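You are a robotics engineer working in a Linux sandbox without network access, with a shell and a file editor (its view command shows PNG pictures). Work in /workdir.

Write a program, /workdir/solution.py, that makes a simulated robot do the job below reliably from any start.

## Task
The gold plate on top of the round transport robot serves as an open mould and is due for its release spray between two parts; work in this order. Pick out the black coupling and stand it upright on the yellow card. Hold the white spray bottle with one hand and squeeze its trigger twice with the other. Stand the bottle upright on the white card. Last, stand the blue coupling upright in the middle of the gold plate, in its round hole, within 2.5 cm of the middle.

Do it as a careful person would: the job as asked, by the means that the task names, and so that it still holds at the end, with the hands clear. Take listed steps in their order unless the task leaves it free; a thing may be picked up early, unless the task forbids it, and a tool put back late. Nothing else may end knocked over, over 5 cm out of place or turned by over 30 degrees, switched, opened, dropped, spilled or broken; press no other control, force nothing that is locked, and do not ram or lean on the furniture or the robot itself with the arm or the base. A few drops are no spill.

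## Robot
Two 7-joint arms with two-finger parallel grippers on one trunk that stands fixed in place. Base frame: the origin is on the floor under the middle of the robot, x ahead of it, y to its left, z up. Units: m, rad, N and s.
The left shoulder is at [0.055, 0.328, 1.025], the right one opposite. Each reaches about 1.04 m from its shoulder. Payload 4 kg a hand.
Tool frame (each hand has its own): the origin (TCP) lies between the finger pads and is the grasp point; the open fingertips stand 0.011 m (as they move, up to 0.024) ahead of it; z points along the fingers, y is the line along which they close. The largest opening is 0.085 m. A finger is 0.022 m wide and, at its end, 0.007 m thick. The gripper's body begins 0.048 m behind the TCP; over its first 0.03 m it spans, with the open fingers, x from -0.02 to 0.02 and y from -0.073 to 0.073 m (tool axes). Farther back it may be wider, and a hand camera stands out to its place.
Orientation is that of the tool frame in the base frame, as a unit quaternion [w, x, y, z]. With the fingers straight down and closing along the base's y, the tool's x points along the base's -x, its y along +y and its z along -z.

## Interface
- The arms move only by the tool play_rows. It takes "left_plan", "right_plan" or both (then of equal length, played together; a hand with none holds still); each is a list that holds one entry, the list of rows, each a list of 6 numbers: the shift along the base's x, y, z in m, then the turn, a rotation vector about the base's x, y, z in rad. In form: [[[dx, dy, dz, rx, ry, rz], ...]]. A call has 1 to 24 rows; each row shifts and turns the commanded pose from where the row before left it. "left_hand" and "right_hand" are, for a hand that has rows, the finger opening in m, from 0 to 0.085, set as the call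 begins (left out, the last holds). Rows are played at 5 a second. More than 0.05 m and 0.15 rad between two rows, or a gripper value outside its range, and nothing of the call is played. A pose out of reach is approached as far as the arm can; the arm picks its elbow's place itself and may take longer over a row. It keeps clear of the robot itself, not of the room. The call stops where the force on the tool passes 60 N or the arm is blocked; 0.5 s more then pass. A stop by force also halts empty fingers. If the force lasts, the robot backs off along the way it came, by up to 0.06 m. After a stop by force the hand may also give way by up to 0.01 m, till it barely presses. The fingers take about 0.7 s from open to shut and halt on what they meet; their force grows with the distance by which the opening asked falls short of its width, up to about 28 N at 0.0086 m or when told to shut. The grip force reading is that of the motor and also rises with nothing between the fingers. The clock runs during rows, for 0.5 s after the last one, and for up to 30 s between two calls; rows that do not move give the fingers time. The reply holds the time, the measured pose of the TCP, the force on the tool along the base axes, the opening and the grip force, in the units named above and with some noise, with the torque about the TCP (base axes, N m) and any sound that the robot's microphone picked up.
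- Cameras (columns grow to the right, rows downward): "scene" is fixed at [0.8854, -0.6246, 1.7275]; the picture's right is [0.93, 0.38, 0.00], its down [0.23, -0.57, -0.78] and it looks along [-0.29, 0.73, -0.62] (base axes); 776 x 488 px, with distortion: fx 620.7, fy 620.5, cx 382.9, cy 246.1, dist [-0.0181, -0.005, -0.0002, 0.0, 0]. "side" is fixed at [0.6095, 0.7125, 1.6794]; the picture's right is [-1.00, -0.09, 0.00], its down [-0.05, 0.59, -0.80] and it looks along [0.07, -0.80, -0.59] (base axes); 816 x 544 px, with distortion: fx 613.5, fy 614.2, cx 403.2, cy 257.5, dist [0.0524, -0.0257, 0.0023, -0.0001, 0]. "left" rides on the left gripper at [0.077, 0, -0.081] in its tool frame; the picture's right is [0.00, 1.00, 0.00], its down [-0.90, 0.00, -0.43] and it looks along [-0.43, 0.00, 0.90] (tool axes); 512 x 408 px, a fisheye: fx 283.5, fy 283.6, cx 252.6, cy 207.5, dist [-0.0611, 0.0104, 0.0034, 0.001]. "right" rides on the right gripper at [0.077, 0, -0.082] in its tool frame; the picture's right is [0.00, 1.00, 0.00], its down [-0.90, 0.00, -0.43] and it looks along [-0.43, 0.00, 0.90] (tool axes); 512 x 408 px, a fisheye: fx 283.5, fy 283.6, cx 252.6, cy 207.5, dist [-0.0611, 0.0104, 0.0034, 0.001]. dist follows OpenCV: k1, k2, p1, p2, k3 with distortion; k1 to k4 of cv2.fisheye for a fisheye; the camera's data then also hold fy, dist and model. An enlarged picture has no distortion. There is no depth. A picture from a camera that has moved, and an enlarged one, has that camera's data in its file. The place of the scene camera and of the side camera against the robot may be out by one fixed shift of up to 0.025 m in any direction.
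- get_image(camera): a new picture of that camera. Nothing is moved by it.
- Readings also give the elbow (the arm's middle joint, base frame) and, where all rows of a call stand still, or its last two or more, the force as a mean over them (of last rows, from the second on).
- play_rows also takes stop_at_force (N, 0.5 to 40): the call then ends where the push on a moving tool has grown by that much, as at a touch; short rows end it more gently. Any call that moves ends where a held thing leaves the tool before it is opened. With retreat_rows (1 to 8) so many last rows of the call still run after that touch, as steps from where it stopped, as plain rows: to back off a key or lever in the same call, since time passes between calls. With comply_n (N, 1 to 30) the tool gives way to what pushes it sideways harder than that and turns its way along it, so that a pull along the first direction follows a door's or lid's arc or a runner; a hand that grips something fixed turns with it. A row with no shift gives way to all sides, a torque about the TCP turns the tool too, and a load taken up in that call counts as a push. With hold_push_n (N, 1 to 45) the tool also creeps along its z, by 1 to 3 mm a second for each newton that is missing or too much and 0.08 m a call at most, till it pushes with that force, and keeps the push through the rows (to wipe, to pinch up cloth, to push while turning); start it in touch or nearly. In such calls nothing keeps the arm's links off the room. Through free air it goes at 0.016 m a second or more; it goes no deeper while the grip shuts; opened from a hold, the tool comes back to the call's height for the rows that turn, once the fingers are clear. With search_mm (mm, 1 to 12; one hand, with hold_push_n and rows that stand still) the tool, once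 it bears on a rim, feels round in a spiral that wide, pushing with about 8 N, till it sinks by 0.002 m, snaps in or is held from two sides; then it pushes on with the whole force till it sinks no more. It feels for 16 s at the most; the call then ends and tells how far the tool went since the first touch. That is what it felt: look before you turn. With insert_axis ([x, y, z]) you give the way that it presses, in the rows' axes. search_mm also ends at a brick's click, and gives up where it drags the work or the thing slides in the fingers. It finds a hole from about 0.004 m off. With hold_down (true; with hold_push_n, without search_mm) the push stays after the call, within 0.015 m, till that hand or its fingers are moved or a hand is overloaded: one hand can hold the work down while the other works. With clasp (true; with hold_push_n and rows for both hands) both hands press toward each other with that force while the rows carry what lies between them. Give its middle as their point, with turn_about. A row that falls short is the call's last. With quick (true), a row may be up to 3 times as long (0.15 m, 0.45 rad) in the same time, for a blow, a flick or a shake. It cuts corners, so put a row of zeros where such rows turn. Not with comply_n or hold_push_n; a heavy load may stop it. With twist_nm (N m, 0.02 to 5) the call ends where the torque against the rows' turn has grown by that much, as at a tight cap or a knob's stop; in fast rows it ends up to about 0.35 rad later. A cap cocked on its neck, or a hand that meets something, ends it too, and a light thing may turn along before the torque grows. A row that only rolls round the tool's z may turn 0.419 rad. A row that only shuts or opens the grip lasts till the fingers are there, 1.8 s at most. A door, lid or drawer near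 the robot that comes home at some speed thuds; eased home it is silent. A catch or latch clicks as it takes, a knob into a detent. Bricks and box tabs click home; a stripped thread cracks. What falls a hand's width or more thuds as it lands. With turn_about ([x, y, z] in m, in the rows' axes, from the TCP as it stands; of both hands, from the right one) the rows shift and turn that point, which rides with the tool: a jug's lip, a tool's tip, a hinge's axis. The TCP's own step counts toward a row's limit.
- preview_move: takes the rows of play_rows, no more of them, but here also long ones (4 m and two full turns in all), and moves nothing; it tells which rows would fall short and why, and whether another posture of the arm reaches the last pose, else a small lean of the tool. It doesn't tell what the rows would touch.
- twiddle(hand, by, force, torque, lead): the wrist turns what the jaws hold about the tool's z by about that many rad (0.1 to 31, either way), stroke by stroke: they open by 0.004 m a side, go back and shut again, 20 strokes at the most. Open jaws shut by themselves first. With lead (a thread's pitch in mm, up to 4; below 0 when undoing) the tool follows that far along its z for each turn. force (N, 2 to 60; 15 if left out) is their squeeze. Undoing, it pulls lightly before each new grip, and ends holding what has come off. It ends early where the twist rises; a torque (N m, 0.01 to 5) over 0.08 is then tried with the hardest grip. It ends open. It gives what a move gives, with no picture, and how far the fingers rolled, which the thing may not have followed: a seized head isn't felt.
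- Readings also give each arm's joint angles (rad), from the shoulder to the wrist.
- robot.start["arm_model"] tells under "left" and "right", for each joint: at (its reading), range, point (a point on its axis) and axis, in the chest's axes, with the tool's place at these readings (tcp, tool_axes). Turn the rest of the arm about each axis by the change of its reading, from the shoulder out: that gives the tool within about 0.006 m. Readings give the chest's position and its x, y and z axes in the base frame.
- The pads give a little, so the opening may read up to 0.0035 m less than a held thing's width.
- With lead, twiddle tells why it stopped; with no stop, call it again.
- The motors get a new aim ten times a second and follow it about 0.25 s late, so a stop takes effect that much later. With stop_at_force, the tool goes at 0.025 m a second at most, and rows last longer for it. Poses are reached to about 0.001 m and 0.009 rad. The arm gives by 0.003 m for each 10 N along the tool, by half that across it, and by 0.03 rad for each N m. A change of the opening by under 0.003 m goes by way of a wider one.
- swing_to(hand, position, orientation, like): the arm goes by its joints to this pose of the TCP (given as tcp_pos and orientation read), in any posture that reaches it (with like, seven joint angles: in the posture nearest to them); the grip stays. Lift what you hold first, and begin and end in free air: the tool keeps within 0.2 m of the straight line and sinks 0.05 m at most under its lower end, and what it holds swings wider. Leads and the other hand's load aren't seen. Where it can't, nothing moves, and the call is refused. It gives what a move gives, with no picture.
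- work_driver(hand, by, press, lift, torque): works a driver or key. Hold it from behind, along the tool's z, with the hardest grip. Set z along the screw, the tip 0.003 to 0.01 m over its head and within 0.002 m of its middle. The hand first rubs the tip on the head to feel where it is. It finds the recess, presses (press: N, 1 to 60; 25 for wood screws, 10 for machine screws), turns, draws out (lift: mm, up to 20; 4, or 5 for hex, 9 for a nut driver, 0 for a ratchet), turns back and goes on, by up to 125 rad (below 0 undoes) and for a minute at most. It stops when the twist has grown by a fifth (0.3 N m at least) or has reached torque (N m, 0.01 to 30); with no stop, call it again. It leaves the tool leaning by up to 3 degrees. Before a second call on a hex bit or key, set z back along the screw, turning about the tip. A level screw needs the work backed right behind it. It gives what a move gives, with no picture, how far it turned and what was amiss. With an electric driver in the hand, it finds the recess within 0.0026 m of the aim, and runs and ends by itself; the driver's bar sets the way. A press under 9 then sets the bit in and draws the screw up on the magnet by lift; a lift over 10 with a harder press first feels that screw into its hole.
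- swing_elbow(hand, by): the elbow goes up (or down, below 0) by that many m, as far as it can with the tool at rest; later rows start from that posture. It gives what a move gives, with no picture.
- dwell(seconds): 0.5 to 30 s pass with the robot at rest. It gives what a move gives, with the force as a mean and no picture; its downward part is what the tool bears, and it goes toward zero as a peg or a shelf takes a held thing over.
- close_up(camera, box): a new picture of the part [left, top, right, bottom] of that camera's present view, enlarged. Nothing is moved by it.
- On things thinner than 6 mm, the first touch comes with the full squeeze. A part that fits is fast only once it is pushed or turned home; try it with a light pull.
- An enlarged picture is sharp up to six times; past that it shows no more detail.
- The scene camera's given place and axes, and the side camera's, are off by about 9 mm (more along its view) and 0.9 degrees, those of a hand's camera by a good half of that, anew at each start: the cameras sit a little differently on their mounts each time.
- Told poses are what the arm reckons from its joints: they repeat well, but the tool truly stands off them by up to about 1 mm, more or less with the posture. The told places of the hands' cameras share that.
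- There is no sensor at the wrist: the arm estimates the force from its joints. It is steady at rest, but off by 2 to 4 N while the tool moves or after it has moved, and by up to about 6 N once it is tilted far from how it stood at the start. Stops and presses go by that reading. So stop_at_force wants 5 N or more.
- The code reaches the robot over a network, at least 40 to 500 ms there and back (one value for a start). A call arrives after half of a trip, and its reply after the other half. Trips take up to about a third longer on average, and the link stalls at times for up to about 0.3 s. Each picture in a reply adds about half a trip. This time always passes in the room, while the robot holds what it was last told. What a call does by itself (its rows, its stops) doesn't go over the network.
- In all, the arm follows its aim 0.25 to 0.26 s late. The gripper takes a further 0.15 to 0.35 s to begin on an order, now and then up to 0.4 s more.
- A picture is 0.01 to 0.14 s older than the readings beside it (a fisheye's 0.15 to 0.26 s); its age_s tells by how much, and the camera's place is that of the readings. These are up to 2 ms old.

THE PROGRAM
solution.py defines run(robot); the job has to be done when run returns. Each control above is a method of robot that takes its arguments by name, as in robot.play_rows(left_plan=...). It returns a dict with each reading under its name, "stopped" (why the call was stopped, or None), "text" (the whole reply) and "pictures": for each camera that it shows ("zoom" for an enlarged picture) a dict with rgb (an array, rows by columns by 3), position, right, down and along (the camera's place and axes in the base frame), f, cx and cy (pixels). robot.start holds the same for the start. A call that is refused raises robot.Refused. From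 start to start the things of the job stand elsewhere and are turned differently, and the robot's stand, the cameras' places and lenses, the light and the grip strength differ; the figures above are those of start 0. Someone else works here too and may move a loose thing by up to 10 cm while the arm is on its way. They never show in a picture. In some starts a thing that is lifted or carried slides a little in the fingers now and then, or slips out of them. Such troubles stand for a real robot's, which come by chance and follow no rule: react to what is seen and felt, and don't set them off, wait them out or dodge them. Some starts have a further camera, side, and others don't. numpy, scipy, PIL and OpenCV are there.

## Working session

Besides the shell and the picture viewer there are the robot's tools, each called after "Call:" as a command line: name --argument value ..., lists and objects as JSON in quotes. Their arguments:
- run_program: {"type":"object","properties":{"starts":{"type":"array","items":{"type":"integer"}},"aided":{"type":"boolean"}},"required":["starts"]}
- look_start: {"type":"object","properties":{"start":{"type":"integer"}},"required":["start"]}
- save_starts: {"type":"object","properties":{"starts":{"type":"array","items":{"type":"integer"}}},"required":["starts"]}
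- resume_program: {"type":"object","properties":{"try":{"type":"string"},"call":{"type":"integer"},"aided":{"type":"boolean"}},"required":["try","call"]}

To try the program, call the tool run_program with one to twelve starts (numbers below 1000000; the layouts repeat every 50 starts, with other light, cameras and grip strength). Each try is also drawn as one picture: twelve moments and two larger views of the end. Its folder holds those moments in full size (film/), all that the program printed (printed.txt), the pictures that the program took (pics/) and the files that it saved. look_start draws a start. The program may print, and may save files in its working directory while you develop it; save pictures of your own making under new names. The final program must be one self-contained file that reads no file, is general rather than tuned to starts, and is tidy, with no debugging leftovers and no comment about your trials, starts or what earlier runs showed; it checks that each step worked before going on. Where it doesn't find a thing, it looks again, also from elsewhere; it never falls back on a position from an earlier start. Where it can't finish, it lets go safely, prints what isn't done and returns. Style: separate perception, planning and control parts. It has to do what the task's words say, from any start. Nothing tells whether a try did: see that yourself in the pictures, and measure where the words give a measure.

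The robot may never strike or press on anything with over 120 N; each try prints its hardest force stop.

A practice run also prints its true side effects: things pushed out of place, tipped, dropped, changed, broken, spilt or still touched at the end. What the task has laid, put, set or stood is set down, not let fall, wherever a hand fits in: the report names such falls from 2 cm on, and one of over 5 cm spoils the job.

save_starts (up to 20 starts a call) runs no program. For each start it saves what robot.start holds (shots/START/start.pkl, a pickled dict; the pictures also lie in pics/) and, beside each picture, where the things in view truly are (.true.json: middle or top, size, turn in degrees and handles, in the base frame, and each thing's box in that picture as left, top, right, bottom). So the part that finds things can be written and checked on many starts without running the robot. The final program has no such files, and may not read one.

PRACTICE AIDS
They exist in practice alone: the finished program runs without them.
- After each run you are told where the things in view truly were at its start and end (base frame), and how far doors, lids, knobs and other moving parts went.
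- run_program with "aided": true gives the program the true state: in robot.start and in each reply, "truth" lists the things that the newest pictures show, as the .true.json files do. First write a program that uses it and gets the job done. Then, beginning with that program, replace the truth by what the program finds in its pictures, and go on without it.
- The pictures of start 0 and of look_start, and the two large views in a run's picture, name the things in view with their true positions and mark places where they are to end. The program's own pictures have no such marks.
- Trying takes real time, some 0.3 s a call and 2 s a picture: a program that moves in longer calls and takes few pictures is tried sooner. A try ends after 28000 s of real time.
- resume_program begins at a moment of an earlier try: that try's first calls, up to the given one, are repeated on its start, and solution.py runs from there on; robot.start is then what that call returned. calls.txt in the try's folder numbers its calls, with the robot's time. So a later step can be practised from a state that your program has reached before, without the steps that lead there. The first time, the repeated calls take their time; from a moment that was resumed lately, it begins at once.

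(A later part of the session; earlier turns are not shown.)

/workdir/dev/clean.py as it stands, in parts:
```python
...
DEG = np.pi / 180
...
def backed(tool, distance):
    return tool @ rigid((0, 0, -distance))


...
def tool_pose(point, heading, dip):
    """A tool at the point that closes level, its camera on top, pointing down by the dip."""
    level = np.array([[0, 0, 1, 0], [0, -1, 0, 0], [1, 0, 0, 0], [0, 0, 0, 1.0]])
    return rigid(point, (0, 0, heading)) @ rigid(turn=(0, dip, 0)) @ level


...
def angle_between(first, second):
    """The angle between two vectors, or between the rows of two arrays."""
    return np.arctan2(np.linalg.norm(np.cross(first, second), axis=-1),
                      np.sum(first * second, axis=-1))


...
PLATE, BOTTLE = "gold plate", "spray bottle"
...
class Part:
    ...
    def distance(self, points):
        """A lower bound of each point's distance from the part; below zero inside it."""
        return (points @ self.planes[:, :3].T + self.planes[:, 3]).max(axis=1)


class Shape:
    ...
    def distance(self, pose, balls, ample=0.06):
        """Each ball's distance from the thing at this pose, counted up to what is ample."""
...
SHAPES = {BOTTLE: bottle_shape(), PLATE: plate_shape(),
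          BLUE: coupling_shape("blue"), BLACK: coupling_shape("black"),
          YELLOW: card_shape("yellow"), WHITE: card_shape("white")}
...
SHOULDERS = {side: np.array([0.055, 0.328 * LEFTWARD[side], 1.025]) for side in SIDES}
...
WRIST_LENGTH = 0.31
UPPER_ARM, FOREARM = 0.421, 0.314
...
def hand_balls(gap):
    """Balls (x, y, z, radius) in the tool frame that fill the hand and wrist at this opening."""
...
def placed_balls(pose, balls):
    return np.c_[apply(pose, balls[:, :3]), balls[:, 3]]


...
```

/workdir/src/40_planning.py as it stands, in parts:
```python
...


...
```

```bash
        return {**self.resting, **carried}

    def take(self, side, name):
        """Note that the pads have closed on the thing, which centres it between them."""
        tool, pose = self.arms.tool(side), self.resting.pop(name)
        in_hand = invert(tool) @ pose
        pinched = (0, 0, apply(invert(pose), tool[:3, 3])[2])
        self.held[name] = side, nudged(in_hand, (0, -apply(in_hand, pinched)[1], 0))

    def leave(self, name, pose):
        del self.held[name]
        self.resting[name] = pose

    def lose(self, name):
        self.leave(name, rigid(self.floor(self.poses()[name][None, :2, 3])[0]))
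        self.missing.add(name)

    def floor(self, places):
        """The places (x, y), each with the height of what a coupling would stand on there."""
        points = np.c_[places, np.full(len(places), TOP_Z)]
        if PLATE in self.resting:
            local = apply(invert(self.resting[PLATE]), points) + (0, 0, PLATE_HEIGHT / 2)
            on_plate = np.any([part.distance(local) < 0 for part in SHAPES[PLATE].parts], axis=0)
            in_hole = np.linalg.norm(local[:, :2], axis=1) < HOLE_RADIUS - 0.008
            points[:, 2] += np.where(in_hole, HOLE_FLOOR, on_plate * PLATE_HEIGHT)
        return points

    def attend(self, views, name):
        """Blank out in the views whatever could hide the thing or be taken for it."""
        poses = self.poses()
        solids = [] if name == BOTTLE else [other for other in poses if other not in self.missing
                                            and other != name and other not in CARDS]
        outlines = [apply(poses[other], part.points) for other in solids
                    for part in SHAPES[other].parts
                    if not (name in COUPLINGS and part.colour == SHAPES[PLATE].key)]
        for view in views:
            if name in self.held and name != BLACK:
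                view.disregard(outlines, self.arms.tool(self.holder(name))[:3, 3])
            else:
                view.disregard(outlines)

    def update(self, views):
        """Bring all poses up to date with these views."""
        if self.top is None:
            self.top = find_top(views)
            if self.top is None:
                return
        for view in views:
            self.greys[view.side] = view.balance(self.top, self.greys.get(view.side))
        for name in SHAPES:
            self.attend(views, name)
            if name in self.held:
                self.track_held(name, views, SHAPES[name])
            else:
                self.track_resting(name, views)

    def track_held(self, name, views, shape):
        side, in_hand = self.held[name]
        tool = self.arms.tool(side)
        before, after = judge(shape, tool @ in_hand, views), refine_held(shape, views, tool, in_hand)
        gain = 0.15 if name == BLACK else 0.02
        if after.agreement > self.PLAUSIBLE and after.score > before.score + gain * after.seen:
            self.held[name] = side, invert(tool) @ after.pose

    def track_resting(self, name, views):
        shape, matches = SHAPES[name], []
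        if name not in self.missing:
            before = judge(shape, self.resting[name], views)
            if before.seen < self.LEAST_SEEN[name]:
                return
            after = refine_resting(shape, views, before.pose)
            matches.append(after if after.score > before.score + 0.02 * before.seen else before)
        if not matches or matches[0].agreement < self.GOOD:
            places = disc_grid(self.top, TOP_RADIUS - 0.015, 0.01)
            if name in COUPLINGS:
                found = search(shape, views, self.floor(places))
                if found.agreement < self.GOOD:
                    found = best_of([found, search(shape, views, self.floor(places), LYING)])
            else:
                found = search(shape, views, np.c_[places, np.full(len(places), TOP_Z)])
            if not matches or found.score > matches[0].score + 0.1 * found.seen:
                matches.append(refine_resting(shape, views, found.pose))
        match = matches[-1]
        if match.agreement > self.PLAUSIBLE and match.seen > self.LEAST_SEEN[name] / 2:
            self.resting[name] = match.pose
            self.missing.discard(name)
        else:
            self.missing.add(name)

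    def examine(self, name, views):
        """Tell from enlarged views whether a resting coupling stands, lies or leans."""
        shape = SHAPES[name]
        self.attend(views, name)
        slanted = search_slanted(shape, views, apply(self.resting[name], shape.centre))
        middle = apply(slanted.pose, shape.centre)
        standing = search(shape, views, self.floor(disc_grid(middle, 0.025, 0.005)))
        standing = refine_resting(shape, views, standing.pose)
        flat = rigid((*middle[:2], TOP_Z), (0, 0, bearing(slanted.pose[:3, 2]))) @ LYING
        settled = best_of([standing, refine_resting(shape, views, flat)])
        if lean(slanted.pose) < 15 * DEG:
            self.resting[name] = standing.pose
        elif slanted.score < settled.score + 0.1 * settled.seen:
            self.resting[name] = settled.pose
        else:
            self.resting[name] = slanted.pose

    def trigger_angle(self, views):
        """How far the held bottle's trigger is pulled; the bottle's pose is updated as well."""
        for view in views:
            view.balance(self.top, self.greys[view.side])
        self.attend(views, BOTTLE)
        self.track_held(BOTTLE, views, BOTTLE_BUT_TRIGGER)
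        return trigger_angle(views, self.poses()[BOTTLE])

    def seat(self, support):
        """The pose of a thing that stands in the middle of this card, or in the plate's hole."""
        return raised(self.resting[support], HOLE_FLOOR if support == PLATE else CARD_THICKNESS)

    def stands_on(self, name, support):
        if name in self.held or {name, support} & self.missing:
            return False
        local = invert(self.seat(support)) @ self.resting[name]
        if support == PLATE:
            inside = np.hypot(*local[:2, 3]) < 0.018
        else:
            inside = (np.abs(local[:2, 3]) < (0.042, 0.02)).all()
        return inside and abs(local[2, 3]) < 0.01 and lean(local) < 10 * DEG
EOF
cat > src/40_planning.py <<'EOF'
# ======================================================================================
# Planning: holds, stances and routes, each rated by a cost
# ======================================================================================

STANDOFF = 0.08
HOVER = 0.025
NECK_HEIGHT = 0.189
TRIGGER_STANDOFF = 0.11

HUBS = {side: tool_pose((0.35, 0.34 * sign, 1.43), -35 * DEG * sign, 35 * DEG)
        for side, sign in LEFTWARD.items()}
HUB_JOINTS = [-0.15, -0.29, 0.5, 1.22, -0.77, 1.74, 0.95]
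LOOKOUTS = [(side, tool_pose((x, y * sign, z), heading * DEG * sign, dip * DEG))
            for x, y, z, heading, dip in ((0.45, 0.08, 1.38, -10, 40), (0.58, 0.28, 1.36, -60, 38))
            for side, sign in LEFTWARD.items()]

Hold = namedtuple("Hold", "side grip opening cost")
Hold.__doc__ = "A way to hold a thing; grip is the tool's pose in the thing's frame."
Stance = namedtuple("Stance", "cost hold pose tool")
Stance.__doc__ = "A hand that holds a thing at a pose."


def cheapest(stances):
    return min(filter(None, stances), key=lambda stance: stance.cost, default=None)


def holds_for(name, upright=True):
    """The bottle is held by its neck, where the collar keeps it from falling."""
    if name == BOTTLE:
        grips = [(backed(tool_pose((0, 0, NECK_HEIGHT), heading * DEG, 0), 0.004), 0)
                 for heading in range(0, 360, 15)]
        return [Hold(side, grip, 0.043, cost) for side, (grip, cost) in product(SIDES, grips)
                if SHAPES[name].distance(np.eye(4), placed_balls(grip, hand_balls(0.043))).min() > 0.002]
    if upright:
        grips = [(tool_pose((0, 0, height), 0, dip * DEG), abs(dip - 50) / 50 + 25 * (height - 0.04))
                 for dip, height in product((35, 50, 65, 80), (0.04, 0.044, 0.048))]
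    else:
        grips = [(tool_pose((0, 0, 0.038), 0, dip * DEG) @ rigid((0, 0, -short), (0, 0, roll)),
                  50 * short) for dip, short, roll in product((-50, -25, 0, 25, 40, 55, 70),
                                                              (0, 0.008, 0.014), (0, np.pi))]
    return [Hold(side, grip, 0.048, cost) for side, (grip, cost) in product(SIDES, grips)]


def is_upright(pose):
    return lean(pose) < 15 * DEG


def turned(pose, step=10):
    return np.array([pose @ rigid(turn=(0, 0, yaw * DEG)) for yaw in range(0, 360, step)])


def equivalents(name, pose):
    """The poses in which the thing looks just the same and offers its holds the right way up."""
    if name == BOTTLE:
        return pose[None]
    if is_upright(pose):
        return turned(pose)
    level = np.arctan2(pose[2, 1], pose[2, 0])
    return np.array([pose @ rigid(turn=(0, 0, level + roll * DEG))
                     for roll in (0, 180, -20, 20, 160, 200)])


def trigger_grip(holding):
    """The open hand opposite the holding one, a pad just ahead of the trigger (bottle's frame)."""
    heading = -np.copysign(90 * DEG, holding[1, 2])
    return backed(tool_pose((0.0495 - FULL_OPENING / 2, 0, 0.2), heading, 0), 0.001)


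def postures(side, tools):
    """For an array of tool poses: elbows (kept high), wrists, and strains (inf out of reach)."""
    wrists = tools[:, :3, 3] - WRIST_LENGTH * tools[:, :3, 2]
    reach = np.linalg.norm(wrists - SHOULDERS[side], axis=1)
    along = (wrists - SHOULDERS[side]) / reach[:, None]
    up = (0, 0, 1) - along * along[:, 2:]
    up /= np.linalg.norm(up, axis=1, keepdims=True) + 1e-9
    cosine = np.clip((reach ** 2 + UPPER_ARM ** 2 - FOREARM ** 2) / (2 * reach * UPPER_ARM), -1, 1)
    elbows = SHOULDERS[side] + UPPER_ARM * (cosine[:, None] * along
                                            + np.sqrt(1 - cosine[:, None] ** 2) * up)
    bend = angle_between(wrists - elbows, tools[:, :3, 2])
    strains = (np.maximum(np.abs(reach - 0.5) - 0.12, 0) / 0.07) ** 2 + 0.1 * bend ** 2
    strains += (np.maximum(bend - 1.5, 0) / 0.3) ** 2
    strains[(reach < 0.29) | (reach > 0.705) | (bend > 1.95)] = np.inf
    return elbows, wrists, strains


def strain(side, tools, standoff):
    """The strain of reaching each tool pose straight from its standoff."""
    return np.maximum(postures(side, tools)[2], postures(side, backed(tools, standoff))[2])


def crowding(room):
    return (0.012 / room) ** 2 if room > 0.002 else np.inf


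class Planner:
    """Chooses stances and routes for the scene and the arms as they are."""

    def __init__(self, scene, arms):
        self.scene, self.arms = scene, arms
        self.failed = []

    def room(self, side, tools, gap, ignore=None, carried=None, other_arm=True):
        """For each tool pose, the least distance of the arm and the balls it carries (tool frame)
        from the things, the trunk and the other arm. It is below zero at the top's level."""
        tools = np.asarray(tools)
        local = hand_balls(gap) if carried is None else np.vstack([hand_balls(gap), carried])
        hands = np.array([placed_balls(tool, local) for tool in tools])
        balls = np.concatenate([hands, link_balls(*postures(side, tools)[:2])], axis=1).reshape(-1, 4)
        distances = [np.hypot(*balls[:, :2].T) - balls[:, 3] - TRUNK_RADIUS,
                     8 * (balls[:, 2] - balls[:, 3] - TOP_Z)]
        distances += [SHAPES[name].distance(pose, balls) for name, pose in self.scene.poses().items()
                      if name != ignore and name not in CARDS]
        if other_arm:
            other = self.arms.balls(OTHER[side], coarse=True)
            distances.append((cdist(balls[:, :3], other[:, :3]) - other[:, 3]).min(axis=1) - balls[:, 3])
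        return np.min(distances, axis=0).reshape(len(tools), -1).min(axis=1)

    def habit(self, side, tools):
        """Small costs that favour tool poses near the present one, and shun those that failed."""
        def apart(pose):
            cosine = (np.einsum("nij,ij->n", tools[:, :3, :3], pose[:3, :3]) - 1) / 2
            return (np.linalg.norm(tools[:, :3, 3] - pose[:3, 3], axis=1),
                    np.arccos(np.clip(cosine, -1, 1)))

        distance, angle = apart(self.arms.tool(side))
        costs = 0.5 * distance + 0.2 * angle
        for failed_side, pose in self.failed:
            distance, angle = apart(pose)
            costs += 4 * ((failed_side == side) & (distance < 0.05) & (angle < 25 * DEG))
        return costs

    def stance(self, name, hold, poses, extra=0):
        """The best of these poses at which to take up or set down the thing, or None."""
        tools = poses @ hold.grip
        costs = hold.cost + extra + strain(hold.side, tools, STANDOFF) + self.habit(hold.side, tools)
        best, limit = None, np.inf
        for index in np.argsort(costs):
            if costs[index] >= limit:
                break
            way = [backed(tools[index], back) for back in (0, 0.02, 0.045, STANDOFF)]
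            way.append(raised(tools[index], HOVER))
            cost = costs[index] + crowding(self.room(hold.side, way, hold.opening, name).min())
            if cost < limit:
                best, limit = Stance(cost, hold, poses[index], tools[index]), cost
        return best

    def free_space(self, name, pose, others):
        balls = placed_balls(pose, SHAPES[name].balls)
        return min((SHAPES[other].distance(self.scene.resting[other], balls).min()
                    for other in others if other != name and other in self.scene.resting), default=1)

    def seating(self, name, support):
        """A function that gives, for a hold, the best stance for standing the thing there."""
        seat = self.scene.seat(support)
        shifts = [0] if support == PLATE else [0, -0.015, 0.015, -0.03, 0.03]
        others = [other for other in SHAPES if other not in CARDS and other != support]
        poses, extra = [], []
        for shift in shifts:
            for pose in turned(seat @ rigid((shift, 0, 0))):
                across = (pose[:3, 0] @ seat[:3, 1]) ** 2 if name == BOTTLE else 0
                poses.append(pose)
                extra.append(60 * abs(shift) + 1.5 * across
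                             + crowding(self.free_space(name, pose, others)))
        return lambda hold: self.stance(name, hold, np.array(poses), np.array(extra))

    def aiming(self, hold):
        """The best stance for spraying the plate, in which the other hand can get at the trigger."""
        if abs(hold.grip[1, 2]) < np.cos(12 * DEG):
            return None
        target = self.scene.resting[PLATE][:3, 3] + (0, 0, PLATE_HEIGHT)
        poses = np.array([rigid((*target[:2], TOP_Z + height), (0, 0, heading * DEG))
                          @ rigid((-distance, 0, 0), (0, tilt * DEG, 0)) @ rigid((0, 0, -NECK_HEIGHT))
                          for heading, distance, height, tilt in product(
                              range(-60, 61, 10), (0.26, 0.31, 0.36, 0.41), (0.225, 0.285), (22, 35))])
        miss = angle_between(poses[:, :3, 0], target - (poses @ np.r_[NOZZLE, 1])[:, :3])
        side, helper = hold.side, OTHER[hold.side]
        tools, helping = poses @ hold.grip, poses @ trigger_grip(hold.grip)
        costs = ((miss / (10 * DEG)) ** 2 + strain(side, tools, 0) + self.habit(side, tools)
                 + strain(helper, helping, TRIGGER_STANDOFF))
        carried = placed_balls(invert(hold.grip), SHAPES[BOTTLE].balls)
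        best, limit = None, np.inf
        for index in np.argsort(costs):
            if costs[index] >= limit:
                break
            upright = self.untilted(tools[index], poses[index])
            way = [helping[index], backed(helping[index], TRIGGER_STANDOFF)]
            room = min(self.room(side, [upright, *line(upright, tools[index], 1, 0.2)], 0.03,
                                 BOTTLE, carried).min(),
                       self.room(helper, way, FULL_OPENING, BOTTLE, other_arm=False).min())
            cost = costs[index] + crowding(room - 0.012)
            if cost < limit:
                best, limit = Stance(cost, hold, poses[index], tools[index]), cost
        return best

    @staticmethod
    def untilted(tool, pose):
        """The tool, turned where it is so that the thing it holds at this pose is upright."""
        axis = np.cross(pose[:3, 2], (0, 0, 1))
        return nudged(tool, turn=axis * lean(pose) / max(np.linalg.norm(axis), 1e-9))

    def parking(self, name, picks, next_holds=None, rest=np.eye(4)):
        """The best free spot on the top for the thing, once it is held as in one of the picks,
        from which one of the next holds can take it up again: (pick, stance there) or None."""
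        here = self.scene.poses()[name][:2, 3]
        spots = disc_grid(self.scene.top, TOP_RADIUS - 0.07, 0.055)
        spots = spots[np.argsort(np.linalg.norm(spots - here, axis=1))]
        plans = []
        for spot in spots:
            base = rigid((*spot, TOP_Z))
            way = 2 * np.linalg.norm(spot - here)
            for pose in ([base] if is_round(SHAPES[name], rest) else turned(base, 15)) @ rest:
                space = self.free_space(name, pose, SHAPES)
                if space < 0.015:
                    continue
                poses = equivalents(name, pose)
                again = Stance(0, None, None, None) if next_holds is None else cheapest(
                    self.stance(name, hold, poses) for hold in next_holds)
                for pick in picks if again else ():
                    put = self.stance(name, pick.hold, poses, way + again.cost + crowding(space / 2))
                    if put:
                        plans.append((pick, put))
            if plans and min(put.cost for _, put in plans) < 3 + 6 * way:
                break
        return min(plans, key=lambda plan: plan[0].cost + plan[1].cost, default=None)

    def useful_holds(self, name, purpose, count=6):
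        stances = sorted(filter(None, map(purpose, holds_for(name))), key=lambda stance: stance.cost)
        return [stance.hold._replace(cost=stance.cost) for stance in stances[:count]]

    def pick(self, name, purpose):
        """How to take up the thing for a purpose, which gives a stance for each hold that suits it.

        The result is the stance, and None or the stance in which to park it for a better hold.
        """
        pose = self.scene.resting[name]
        picks = [self.stance(name, hold, equivalents(name, pose))
                 for hold in holds_for(name, is_upright(pose))]
        picks = sorted(filter(None, picks), key=lambda stance: stance.cost)
        if not picks:
            raise Setback(f"no hand can get at the {name}")
        plans = []
        if is_upright(pose):
            for pick in picks:
                if plans and pick.cost > min(cost for cost, _ in plans):
                    break
                use = purpose(pick.hold)
                plans += [(pick.cost + use.cost, (pick, None))] if use else []
        if not plans or min(cost for cost, _ in plans) > picks[0].cost + 10:
            plan = self.parking(name, picks[:24], self.useful_holds(name, purpose))
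            if plan is None and not is_upright(pose):
                righting = [hold for hold in holds_for(name, False) if hold.grip[2, 2] < -0.6]
                plan = self.parking(name, picks[:8], righting, LYING)
            plans += [(plan[0].cost + plan[1].cost + 5, plan)] if plan else []
        if not plans:
            raise Setback(f"no way to get a useful hold on the {name}")
        return min(plans, key=lambda plan: plan[0])[1]

    def route(self, side, end, anyhow=False):
        """The cheapest way of straight legs to this tool pose, as a list of poses.

        Unless it is wanted anyhow, there is none if every way comes too near to something.
        """
        start, load = self.arms.tool(side), self.scene.load(side)
        carried = placed_balls(self.scene.held[load][1], SHAPES[load].balls) if load else None
        gap = round(self.arms.gap(side), 3)
        middle = nudged(start, (end[:3, 3] - start[:3, 3]) / 2, turn_between(start, end) / 2)
        across = rigid(turn=(0, 0, bearing(end[:3, 3] - start[:3, 3])))[:3, 1]
        stops = [raised(pose, rise) for pose in (start, end) for rise in (0.035, 0.07, 0.14, 0.28)]
        stops += [backed(start, 0.1), backed(end, 0.1), HUBS[side]]
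        stops += [nudged(middle, aside * across + (0, 0, rise))
                  for aside, rise in product((0, -0.1, 0.1, -0.2, 0.2), (0, 0.07, 0.2))]
        stops = [start, end] + [stop for stop, effort in zip(stops, postures(side, np.array(stops))[2])
                                if np.isfinite(effort)]
        costs = np.array([[0.05 + np.dot(separation(first, second), (1, 0.1)) for second in stops]
                          for first in stops])
        checked, blocked = set(), 1000
        while True:
            totals, earlier = dijkstra(costs, indices=0, return_predecessors=True)
            if totals[1] > blocked and not anyhow:
                raise Setback(f"no clear way for the {side} arm")
            legs, stop = [], 1
            while stop != 0:
                legs.insert(0, (earlier[stop], stop))
                stop = earlier[stop]
            for first, second in set(legs) - checked:
                tools = np.array(line(stops[first], stops[second], 0.02, 0.1))
                room = self.room(side, tools, gap, load, carried)
                out_of_reach = np.isinf(postures(side, tools)[2][2:]).any()
                costs[first, second] += (np.sum(np.maximum(1 - room / 0.03, 0) ** 2) / 2
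                                         + blocked * (np.sum(room < 0.002) + out_of_reach))
            if checked.issuperset(legs):
                way = [stops[second] for _, second in legs]
                done = self.arms.reachable_legs(side, way)
                if done == len(way) or costs[legs[done]] > blocked:
                    return way
                costs[legs[done]] += blocked
            checked.update(legs)
EOF
cat > src/50_control.py <<'EOF'
# ======================================================================================
# Control
# ======================================================================================

Pace = namedtuple("Pace", "step swing")
BRISK, STEADY, GENTLE, CREEPING = (Pace(0.04, 0.12), Pace(0.02, 0.08), Pace(0.012, 0.05),
                                   Pace(0.003, 0.02))


def row_between(first, second):
    return np.r_[second[:3, 3] - first[:3, 3], turn_between(first, second)].tolist()


class Arms:
    """The arms and grippers, with their latest readings."""

    MOST_ROWS = 24

    def __init__(self, robot):
        self.robot = robot
        self.reading = robot.start
        self.clicks = 0

    def tool(self, side):
        w, x, y, z = self.reading[side + "_orientation"]
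        return rigid(self.reading[side + "_tcp_pos"], Rotation.from_quat([x, y, z, w]).as_rotvec())

    def gap(self, side):
        return self.reading[side + "_finger_gap"]

    def force(self, side):
        return np.array(self.reading[side + "_force"])

    def is_gripping(self, side):
        """Whether the shut fingers are as far apart as a coupling or the bottle's neck is thick."""
        return 0.018 < self.gap(side) < 0.038

    def balls(self, side, coarse=False):
        """Balls that fill the whole arm as it stands."""
        tool, elbow = self.tool(side), np.array(self.reading[side + "_elbow"])
        hand = hand_balls(round(self.gap(side), 3))
        if coarse:
            hand = np.vstack([hand[hand[:, 3] > 0.015], (0, 0, -0.025, 0.035 + self.gap(side) / 2)])
        return np.vstack([placed_balls(tool, hand), link_balls(SHOULDERS[side], elbow),
                          link_balls(elbow, backed(tool, WRIST_LENGTH)[:3, 3])])

    def call(self, control, **arguments):
        try:
            self.reading = control(**arguments)
        except self.robot.Refused as refusal:
            raise Setback(f"a move was refused: {refusal}") from refusal
        self.clicks += "click" in self.reading["text"].partition("heard")[2]

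    def wait(self, seconds):
        self.call(self.robot.dwell, seconds=seconds)

    def grip(self, side, opening):
        self.call(self.robot.play_rows, **{side + "_plan": [[[0.0] * 6]], side + "_hand": opening})

    def move(self, side, target, pace, **options):
        """Go straight toward the target; the result tells whether the move ran to its end."""
        poses = [self.tool(side), *line(self.tool(side), target, *pace)]
        rows = [row_between(first, second) for first, second in zip(poses, poses[1:])]
        for first in range(0, len(rows), self.MOST_ROWS):
            self.call(self.robot.play_rows, **{side + "_plan": [rows[first:first + self.MOST_ROWS]]},
                      **options)
            if self.reading["stopped"]:
                return False
        return True

    def go(self, side, target, pace, **options):
        """Go straight to the target, and make sure of being there."""
        for distance, angle in ((0.003, 2 * DEG), (0.008, 4 * DEG)):
            if not self.move(side, target, pace, **options):
                raise Setback(f"the {side} arm was stopped: {self.reading['stopped']}")
            if close_to(self.tool(side), target, distance, angle):
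                return
        raise Setback(f"the {side} arm fell short")

    def follow(self, side, way, pace):
        for target in way:
            self.go(side, target, pace)
            if self.reading[side + "_elbow"][2] < TOP_Z + 0.18:
                with suppress(Setback):
                    self.call(self.robot.swing_elbow, hand=side, by=0.12)

    def reachable_legs(self, side, way):
        """How many legs of this way the arm can follow from where it is."""
        poses = [self.tool(side), *way]
        rows = [row_between(first, second) for first, second in zip(poses, way)]
        for count in range(len(rows), 0, -1):
            with suppress(self.robot.Refused):
                reply = self.robot.preview_move(**{side + "_plan": [rows[:count]]})
                if f"{side} hand would fall short" not in reply:
                    return count
        return 0

    def swing_to_hub(self, side):
        """Take up the usual posture at the hub, from a pose high above the things."""
        usual = np.allclose(self.reading[side + "_joint angles"], HUB_JOINTS, atol=0.4)
        if not (usual and close_to(self.tool(side), HUBS[side], 0.01, 3 * DEG)):
            x, y, z, w = Rotation.from_matrix(HUBS[side][:3, :3]).as_quat().tolist()
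            self.call(self.robot.swing_to, hand=side, position=HUBS[side][:3, 3].tolist(),
                      orientation=[w, x, y, z], like=HUB_JOINTS)

    def lower(self, side, target):
        """Lower a held thing to the target pose of the tool and feel for its support.

        The result is the height over the target at which it came to bear.
        """
        for _ in range(3):
            before = self.tool(side)[2, 3]
            free = self.move(side, raised(target, -0.007), CREEPING, stop_at_force=6)
            height = self.tool(side)[2, 3]
            if free or height < target[2, 3] + 0.003 or before - height < 0.003:
                break
        return height - target[2, 3]
EOF
cat > src/60_job.py <<'EOF'
# ======================================================================================
# The job
# ======================================================================================

class Job:
    """The steps of the job; each one checks its result and is tried again after a setback."""

    STROKES = 2
    ATTEMPTS = 10
    REGRASPS = 6

    def __init__(self, robot):
        self.arms = Arms(robot)
        self.eyes = Eyes(robot, self.arms)
        self.scene = Scene(self.arms)
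        self.planner = Planner(self.scene, self.arms)
        self.strokes = 0
        self.regrasps = 0
        self.set_down_things = set()

    # ---- looking ---------------------------------------------------------------------

    def look(self, centre=None, radius=0.1, lookout=None):
        """Update the scene from the hands that stand high, and from close views of a ball."""
        self.arms.wait(0.5)
        self.check_loads()
        wide = [side for side in SIDES if side == lookout or self.is_home(side)]
        for side in wide:
            self.eyes.calibrate(side)
        views = self.eyes.views(wide, centre, radius)
        self.scene.update(views)
        return views

    def inspect(self, name, lookout=None):
        """Look closely at a thing that has been seen before."""
        middle = BOTTLE_HEAD if name == BOTTLE else SHAPES[name].centre
        centre = apply(self.scene.poses()[name], middle)
        views = self.look(centre, max(0.085, SHAPES[name].radius * (name != BOTTLE) + 0.02), lookout)
        if name in COUPLINGS and name in self.scene.resting and name not in self.scene.missing:
            self.scene.examine(name, views)

    def locate(self, *names):
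        """Look for all that is missing, from elsewhere too; the named things have to be found."""
        for side, lookout in LOOKOUTS:
            if self.scene.missing and not self.scene.load(side):
                with suppress(Setback):
                    self.travel(side, lookout)
                    self.look(lookout=side)
                self.withdraw(side)
        for name in self.scene.missing.intersection(names):
            raise Setback(f"the {name} can't be found")

    # ---- moving ----------------------------------------------------------------------

    def is_home(self, side):
        return close_to(self.arms.tool(side), HUBS[side], 0.02, 5 * DEG)

    def check_loads(self):
        for name, (side, _) in self.scene.held.items():
            if not self.arms.is_gripping(side):
                raise Setback(f"the {name} slipped out of the fingers")

    def travel(self, side, target):
        way = self.planner.route(side, target)
        self.arms.follow(side, way, STEADY if self.scene.load(side) else BRISK)
        self.check_loads()

    def withdraw(self, side):
        if not self.is_home(side):
            self.arms.follow(side, self.planner.route(side, HUBS[side], anyhow=True), BRISK)
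        self.arms.swing_to_hub(side)

    def attempt_stance(self, stance, move):
        """Make a move that serves a stance; if it fails, other stances are preferred from then on."""
        try:
            move()
        except Setback:
            if all(self.arms.is_gripping(side) for side, _ in self.scene.held.values()):
                self.planner.failed.append((stance.hold.side, stance.tool))
            raise

    # ---- taking up and setting down --------------------------------------------------

    def grasp(self, name, purpose):
        """Take up a resting thing; the result is None, or a pose in which to park it first."""
        side = None
        for _ in range(5):
            pick, parking = self.planner.pick(name, purpose())
            standoff = backed(pick.tool, STANDOFF)
            if side == pick.hold.side and close_to(self.arms.tool(side), standoff, 0.04, 30 * DEG):
                break
            if side not in (None, pick.hold.side):
                self.withdraw(side)
            side = pick.hold.side
            self.arms.grip(side, pick.hold.opening)
            self.attempt_stance(pick, lambda: self.travel(side, standoff))
            self.inspect(name)
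            if name in self.scene.missing:
                raise Setback(f"the {name} is no longer where it was")
        else:
            raise Setback(f"the {name} does not stay put")
        self.attempt_stance(pick, lambda: self.close_in(name, pick))
        self.scene.take(side, name)
        self.set_down_things.discard(name)
        self.lift(name)
        return parking and parking.pose

    def close_in(self, name, pick):
        side, standoff = pick.hold.side, backed(pick.tool, STANDOFF)
        self.travel(side, standoff)
        try:
            self.arms.go(side, pick.tool, GENTLE, stop_at_force=12)
            self.arms.grip(side, 0.0)
            if not self.arms.is_gripping(side):
                raise Setback(f"the fingers missed the {name}")
        except Setback:
            self.arms.grip(side, pick.hold.opening)
            self.arms.move(side, standoff, GENTLE)
            raise

    def clearing(self, pose):
        """How far a thing at this pose is raised to be clear of what it rests on or in."""
        in_plate = np.linalg.norm(pose[:2, 3] - self.scene.resting[PLATE][:2, 3]) < HOLE_RADIUS
        return HOVER + in_plate * (PLATE_HEIGHT - HOLE_FLOOR)

    def lift(self, name):
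        side = self.scene.holder(name)
        height = self.clearing(self.scene.poses()[name])
        self.arms.go(side, raised(self.arms.tool(side), height), GENTLE)
        self.check_loads()

    def present_hold(self, name):
        side, in_hand = self.scene.held[name]
        return Hold(side, invert(in_hand), holds_for(name)[0].opening, 0)

    def set_down(self, name, purpose):
        """Set the held thing down in the stance that suits the purpose best, and back off."""
        side, watched = self.scene.holder(name), None
        for _ in range(5):
            put = purpose()(self.present_hold(name))
            if put is None:
                raise Setback(f"no room to set the {name} down")
            hover = raised(put.tool, self.clearing(put.pose))
            self.attempt_stance(put, lambda: self.travel(side, hover))
            if watched is not None and np.linalg.norm(put.pose[:3, 3] - watched) < 0.02:
                break
            watched = put.pose[:3, 3]
            if name == BOTTLE:
                self.inspect(name)
            else:
                self.look(watched + (0, 0, 0.03), 0.12)
        else:
            raise Setback(f"the place for the {name} does not stay put")
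        height = self.arms.lower(side, put.tool)
        self.check_loads()
        if height > 0.014:
            self.arms.move(side, hover, GENTLE)
            raise Setback(f"the {name} came to bear too high")
        self.arms.grip(side, put.hold.opening)
        self.scene.leave(name, put.pose)
        self.set_down_things.add(name)
        self.arms.go(side, backed(self.arms.tool(side), STANDOFF), GENTLE)
        self.withdraw(side)
        self.inspect(name)

    def park(self, name, pose):
        def there(hold):
            return self.planner.stance(name, hold, equivalents(name, pose))

        self.set_down(name, lambda: there)
        self.locate(name)

    def put_aside(self, name, purpose=None):
        """Stand the held thing on a free spot, if possible one from which it suits the purpose."""
        held = [Stance(0, self.present_hold(name), None, None)]
        useful = purpose and self.planner.useful_holds(name, purpose())
        plan = useful and self.planner.parking(name, held, useful) or self.planner.parking(name, held)
        if plan is None and name in COUPLINGS:
            plan = self.planner.parking(name, held, rest=LYING)
        if plan is None:
            raise Setback(f"no free spot for the {name}")
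        self.park(name, plan[1].pose)

    def fetch(self, name, purpose):
        """End with the thing in a hand, in a hold that suits the purpose.

        A purpose gives, for the scene as it is, a function from a hold to a stance or None.
        """
        for _ in range(5):
            if name not in self.scene.held:
                parking = self.grasp(name, purpose)
                if parking is not None:
                    self.park(name, parking)
            elif purpose()(self.present_hold(name)) is None:
                self.put_aside(name, purpose)
            if name in self.scene.held:
                return
        raise Setback(f"no useful hold on the {name} was reached")

    # ---- the steps -------------------------------------------------------------------

    def get_ready(self):
        for side in SIDES:
            tool = self.arms.tool(side)
            self.arms.go(side, raised(tool, max(TOP_Z + 0.29 - tool[2, 3], 0)), BRISK,
                         **{side + "_hand": FULL_OPENING})
            self.arms.swing_to_hub(side)
        self.look()
        self.locate(*SHAPES)

    def is_placed(self, name, support):
        return name in self.set_down_things and self.scene.stands_on(name, support)

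    def place(self, name, support):
        def purpose():
            if support in self.scene.missing:
                raise Setback(f"the {support} is no longer where it was")
            return self.planner.seating(name, support)

        self.locate(name, support)
        if not self.is_placed(name, support):
            self.fetch(name, purpose)
            self.set_down(name, purpose)
        if not self.is_placed(name, support):
            raise Setback(f"the {name} does not stand as it should on the {support}")

    def spray(self):
        def purpose():
            return self.planner.aiming

        self.locate(BOTTLE, PLATE)
        while self.strokes < self.STROKES:
            self.fetch(BOTTLE, purpose)
            self.inspect(BOTTLE)
            if not self.needs_regrasp():
                self.aim_and_squeeze()
            if self.strokes < self.STROKES:
                self.regrasps += 1
                self.put_aside(BOTTLE, purpose)

    def needs_regrasp(self):
        """Whether the bottle has slid down so far that a holding finger is behind its trigger."""
        height = self.present_hold(BOTTLE).grip[2, 3]
        return height > NECK_HEIGHT + 0.0045 and self.regrasps < self.REGRASPS

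    def aim_and_squeeze(self):
        """Point the bottle at the plate and squeeze, for as long as the hold stays good."""
        aim = self.planner.aiming(self.present_hold(BOTTLE))
        if aim is None:
            raise Setback("the bottle can't be aimed at the plate")
        side, helper = aim.hold.side, OTHER[aim.hold.side]
        grip = trigger_grip(aim.hold.grip)
        self.attempt_stance(aim, lambda: self.travel(side, self.planner.untilted(aim.tool, aim.pose)))
        self.attempt_stance(aim, lambda: self.arms.go(side, aim.tool, GENTLE))
        self.look()
        if np.linalg.norm(aim.pose[:3, 1] @ (self.scene.resting[PLATE] - aim.pose)[:3, 3]) > 0.035:
            raise Setback("the plate is no longer where it was")
        self.arms.grip(helper, FULL_OPENING)
        self.attempt_stance(aim, lambda: self.travel(helper, backed(aim.pose @ grip, TRIGGER_STANDOFF)))
        self.watch_trigger()
        if not self.needs_regrasp():
            self.arms.go(helper, backed(self.scene.poses()[BOTTLE] @ grip, 0.05), STEADY)
            try:
                while self.strokes < self.STROKES and not self.needs_regrasp():
                    self.squeeze(helper, self.scene.poses()[BOTTLE] @ grip)
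            finally:
                self.arms.move(helper, backed(self.arms.tool(helper), TRIGGER_STANDOFF), GENTLE)
        self.withdraw(helper)
        self.arms.go(side, self.planner.untilted(self.arms.tool(side), self.scene.poses()[BOTTLE]),
                     GENTLE)

    def watch_trigger(self):
        self.arms.wait(0.5)
        self.check_loads()
        head = apply(self.scene.poses()[BOTTLE], BOTTLE_HEAD)
        return self.scene.trigger_angle(self.eyes.views([], head, 0.085))

    def squeeze(self, side, ready):
        """One stroke: the pad pulls the trigger home from the ready pose and lets it return."""
        forward = self.scene.poses()[BOTTLE][:3, 0]
        self.arms.go(side, ready, GENTLE, stop_at_force=10)
        clicks, rest, pull, angle = self.arms.clicks, self.arms.force(side), 0.017, 0
        try:
            for _ in range(4):
                self.arms.move(side, nudged(self.arms.tool(side), -pull * forward), CREEPING)
                angle = self.watch_trigger()
                if angle > 18.5 * DEG or (self.arms.force(side) - rest) @ forward > 12:
                    break
                pull = min(0.001 + 0.037 * (20 * DEG - angle), 0.005)
        finally:
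            taken = self.arms.clicks > clicks or angle > 14 * DEG
            self.strokes += taken
            for _ in range(2):
                self.arms.move(side, nudged(ready, 0.004 * forward), GENTLE)
        if not taken:
            raise Setback("the trigger did not go in")
        if self.watch_trigger() > 6 * DEG:
            raise Setback("the trigger did not return")

    # ---- the whole -------------------------------------------------------------------

    def recover(self):
        """Get the empty hands clear and see how things stand."""
        for name, (side, _) in list(self.scene.held.items()):
            if not self.arms.is_gripping(side):
                self.scene.lose(name)
                self.arms.move(side, raised(backed(self.arms.tool(side), 0.03), 0.04), STEADY)
        for side in SIDES:
            if not self.scene.load(side):
                self.withdraw(side)
        doubtful = [name for name in COUPLINGS if name in self.scene.missing]
        self.look()
        for name in doubtful:
            self.locate(name)
            self.inspect(name)

    def achieve(self, step):
        """Whether the step could be done."""
        for attempt in range(self.ATTEMPTS):
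            try:
                if attempt:
                    self.recover()
                step()
                return True
            except Setback as setback:
                print(f"Setback: {setback}.")
        return False

    def let_go(self):
        for name in list(self.scene.held):
            self.put_aside(name)
        for side in SIDES:
            self.withdraw(side)

    def work(self):
        """Do the steps in their order; the result lists those that are not done."""
        def placing(name, support):
            return (f"stand the {name} on the {support}", lambda: self.place(name, support),
                    lambda: self.is_placed(name, support))

        steps = [placing(BLACK, YELLOW),
                 ("squeeze the trigger twice", self.spray, lambda: self.strokes >= self.STROKES),
                 placing(BOTTLE, WHITE), placing(BLUE, PLATE)]
        going = self.achieve(self.get_ready)
        for _, step, is_done in steps * 2:
            if going and not is_done():
                going = self.achieve(step)
        self.achieve(self.let_go)
        return [label for label, _, is_done in steps if not is_done()]


def run(robot):
    undone = Job(robot).work()
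    print("Not done: " + "; ".join(undone) + "." if undone else "The job is done.")
EOF
python3 - <<'EOF'
p='/workdir/src/30_perception.py';s=open(p).read()
s=s.replace('''    def __init__(self, picture, pose, arms):
        self.picture, self.pose, self.arms = picture, pose, arms''','''    def __init__(self, side, picture, pose, arms):
        self.side, self.picture, self.pose, self.arms = side, picture, pose, arms''')
s=s.replace('''    def disregard(self, outlines, nearer_than):
        """Leave out of matching what these convex bodies, or arms this near the camera, cover."""
''','''    def disregard(self, outlines, point=None):
        """Leave out of matching what these convex bodies and the arms cover; given a point,
        only those parts of the arms count that are nearer than it."""
        nearer_than = np.inf if point is None else self.distance(point)
''')
open(p,'w').write(s)
EOF
cat > dev/build.py <<'EOF'
import glob,sys
parts=[open(f).read().strip('\n') for f in sorted(glob.glob('/workdir/src/*.py'))]
src='\n\n\n'.join(parts)+'\n'
open('/workdir/dev/clean.py','w').write(src)
for extra in sys.argv[1:]: src+='\n\n'+open('/workdir/dev/'+extra+'.py').read()
open('/workdir/solution.py','w').write(src)
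compile(src,'solution.py','exec');print(len(src.splitlines()),'lines')
EOF
python3 dev/build.py && python3 -c "
import sys;sys.path.insert(0,'dev')
from clean import *
print(CAMERA_MOUNT.round(4));print({n:len(s.balls) for n,s in SHAPES.items()})
print([round(bearing(h.grip[:3,2])/DEG) for h in holds_for(BOTTLE) if h.side=='left'])
for s,l in LOOKOUTS: print(postures(s,l[None])[2])
print(postures('left',HUBS['left'][None]))
"
```

```text
1603 lines
[[ 0.     -0.9027 -0.4304  0.077 ]
 [ 1.      0.      0.      0.    ]
 [ 0.     -0.4304  0.9027 -0.0815]
 [ 0.      0.      0.      1.    ]]
{'spray bottle': 356, 'gold plate': 296, 'blue coupling': 161, 'black coupling': 161, 'yellow card': 8, 'white card': 8}
[0, 15, 30, 45, 60, 75, 180, -75, -60, -45, -30, -15]
[0.1763519]
[0.1763519]
[1.69708341]
[1.69708341]
(array([[0.01451954, 0.25463446, 1.43757706]]), array([[0.14198688, 0.48565236, 1.6078087 ]]), array([inf]))
```

```bash
cd /workdir && python3 - <<'EOF'
p='/workdir/src/40_planning.py';s=open(p).read()
a=s.index('def postures(');b=s.index('def strain(')
s=s[:a]+'''def postures(side, tools):
    """For an array of tool poses: likely elbows, wrists, and strains (inf if out of reach)."""
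    shoulder, pointing = SHOULDERS[side], tools[:, :3, 2]
    wrists = tools[:, :3, 3] - WRIST_LENGTH * pointing
    reach = np.linalg.norm(wrists - shoulder, axis=1, keepdims=True)
    along = (wrists - shoulder) / reach
    up = (0, 0, 1) - along * along[:, 2:]
    up /= np.linalg.norm(up, axis=1, keepdims=True) + 1e-9
    opening = np.arccos(np.minimum((reach ** 2 + UPPER_ARM ** 2 - FOREARM ** 2)
                                   / (2 * reach * UPPER_ARM), 1))
    swivels = np.array([0, -25, 25, -45, 45])[:, None, None] * DEG
    outward = np.cos(swivels) * up + np.sin(swivels) * np.cross(along, up)
    elbows = shoulder + UPPER_ARM * (np.cos(opening) * along + np.sin(opening) * outward)
    bend, reach = angle_between(wrists - elbows, pointing), reach[:, 0]
    strains = (0.1 * bend ** 2 + (np.maximum(bend - 1.5, 0) / 0.3) ** 2 + 2 * swivels[:, 0] ** 2
               + (np.maximum(np.abs(reach - 0.5) - 0.12, 0) / 0.07) ** 2)
    strains[(reach < 0.29) | (reach > 0.705) | (bend > 1.95)] = np.inf
    return elbows[strains.argmin(axis=0), np.arange(len(tools))], wrists, strains.min(axis=0)


'''+s[b:]
open(p,'w').write(s)
EOF
python3 dev/build.py && python3 -c "
import sys;sys.path.insert(0,'dev')
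from clean import *
print(postures('left',HUBS['left'][None]))
for h in range(0,181,15):
  g=backed(tool_pose((0, 0, NECK_HEIGHT), h * DEG, 0), 0.004);b=placed_balls(g, hand_balls(0.043))
  d=np.array([p.distance(b[:,:3])-b[:,3] for p in SHAPES[BOTTLE].parts]);i,j=np.unravel_index(d.argmin(),d.shape);print(h,(d.min(1)*1e3).round(1),(hand_balls(.043)[j]*1e3).round(0))
"
```

```text
1606 lines
(array([[-0.05143968,  0.3116649 ,  1.43199479]]), array([[0.14198688, 0.48565236, 1.6078087 ]]), array([1.32210285]))
0 [ 7.5  7.7  6.9 21.4 29.9 14.  50.9 26.8 18.4] [ 8. 25. 13.  4.]
15 [ 7.2  7.4  6.9 21.3 30.2 16.4 50.9 21.  12.8] [ 8. 25.  7.  4.]
30 [ 7.2  7.4  6.9 21.3 27.9 13.8 45.3 19.9  8.7] [ 8. 25. 13.  4.]
45 [ 7.   7.7  6.9 21.4 28.1 15.1 44.  19.9  5.9] [ 2. 25. 19.  4.]
60 [ 6.7  7.4  6.9 21.3 28.2 14.7 44.  19.9  5.1] [ 2. 25. 19.  4.]
75 [ 6.6  7.4  6.9 21.3 30.4 14.8 44.  17.7  4.1] [ 3. 30. -6.  7.]
90 [ 6.9  7.7  6.9 21.4 30.6 17.6 44.  13.   1. ] [ 3. 30. -6.  7.]
105 [ 6.6  7.4  6.9 21.3 30.9 21.7 42.  13.   0. ] [  3.  32. -14.   8.]
120 [ 6.7  7.4  6.9 21.3 31.2 24.4 37.  13.  -6.8] [ 11.  30. -21.   7.]
135 [ 7.   7.7  6.9 21.4 29.  24.9 32.  13.  -7. ] [ 11.  30. -21.   7.]
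150 [ 7.2  7.4  6.9 21.3 26.9 26.5 17.1  6.  -5.7] [ 11.  26. -33.   7.]
165 [ 7.2  7.4  6.9 21.3 30.6 29.1 16.6  6.   1.2] [ 11.  26. -33.   7.]
180 [ 7.5  7.7  6.9 21.4 34.8 32.6 20.   6.3  8.2] [  0. -16. -82.  25.]
```

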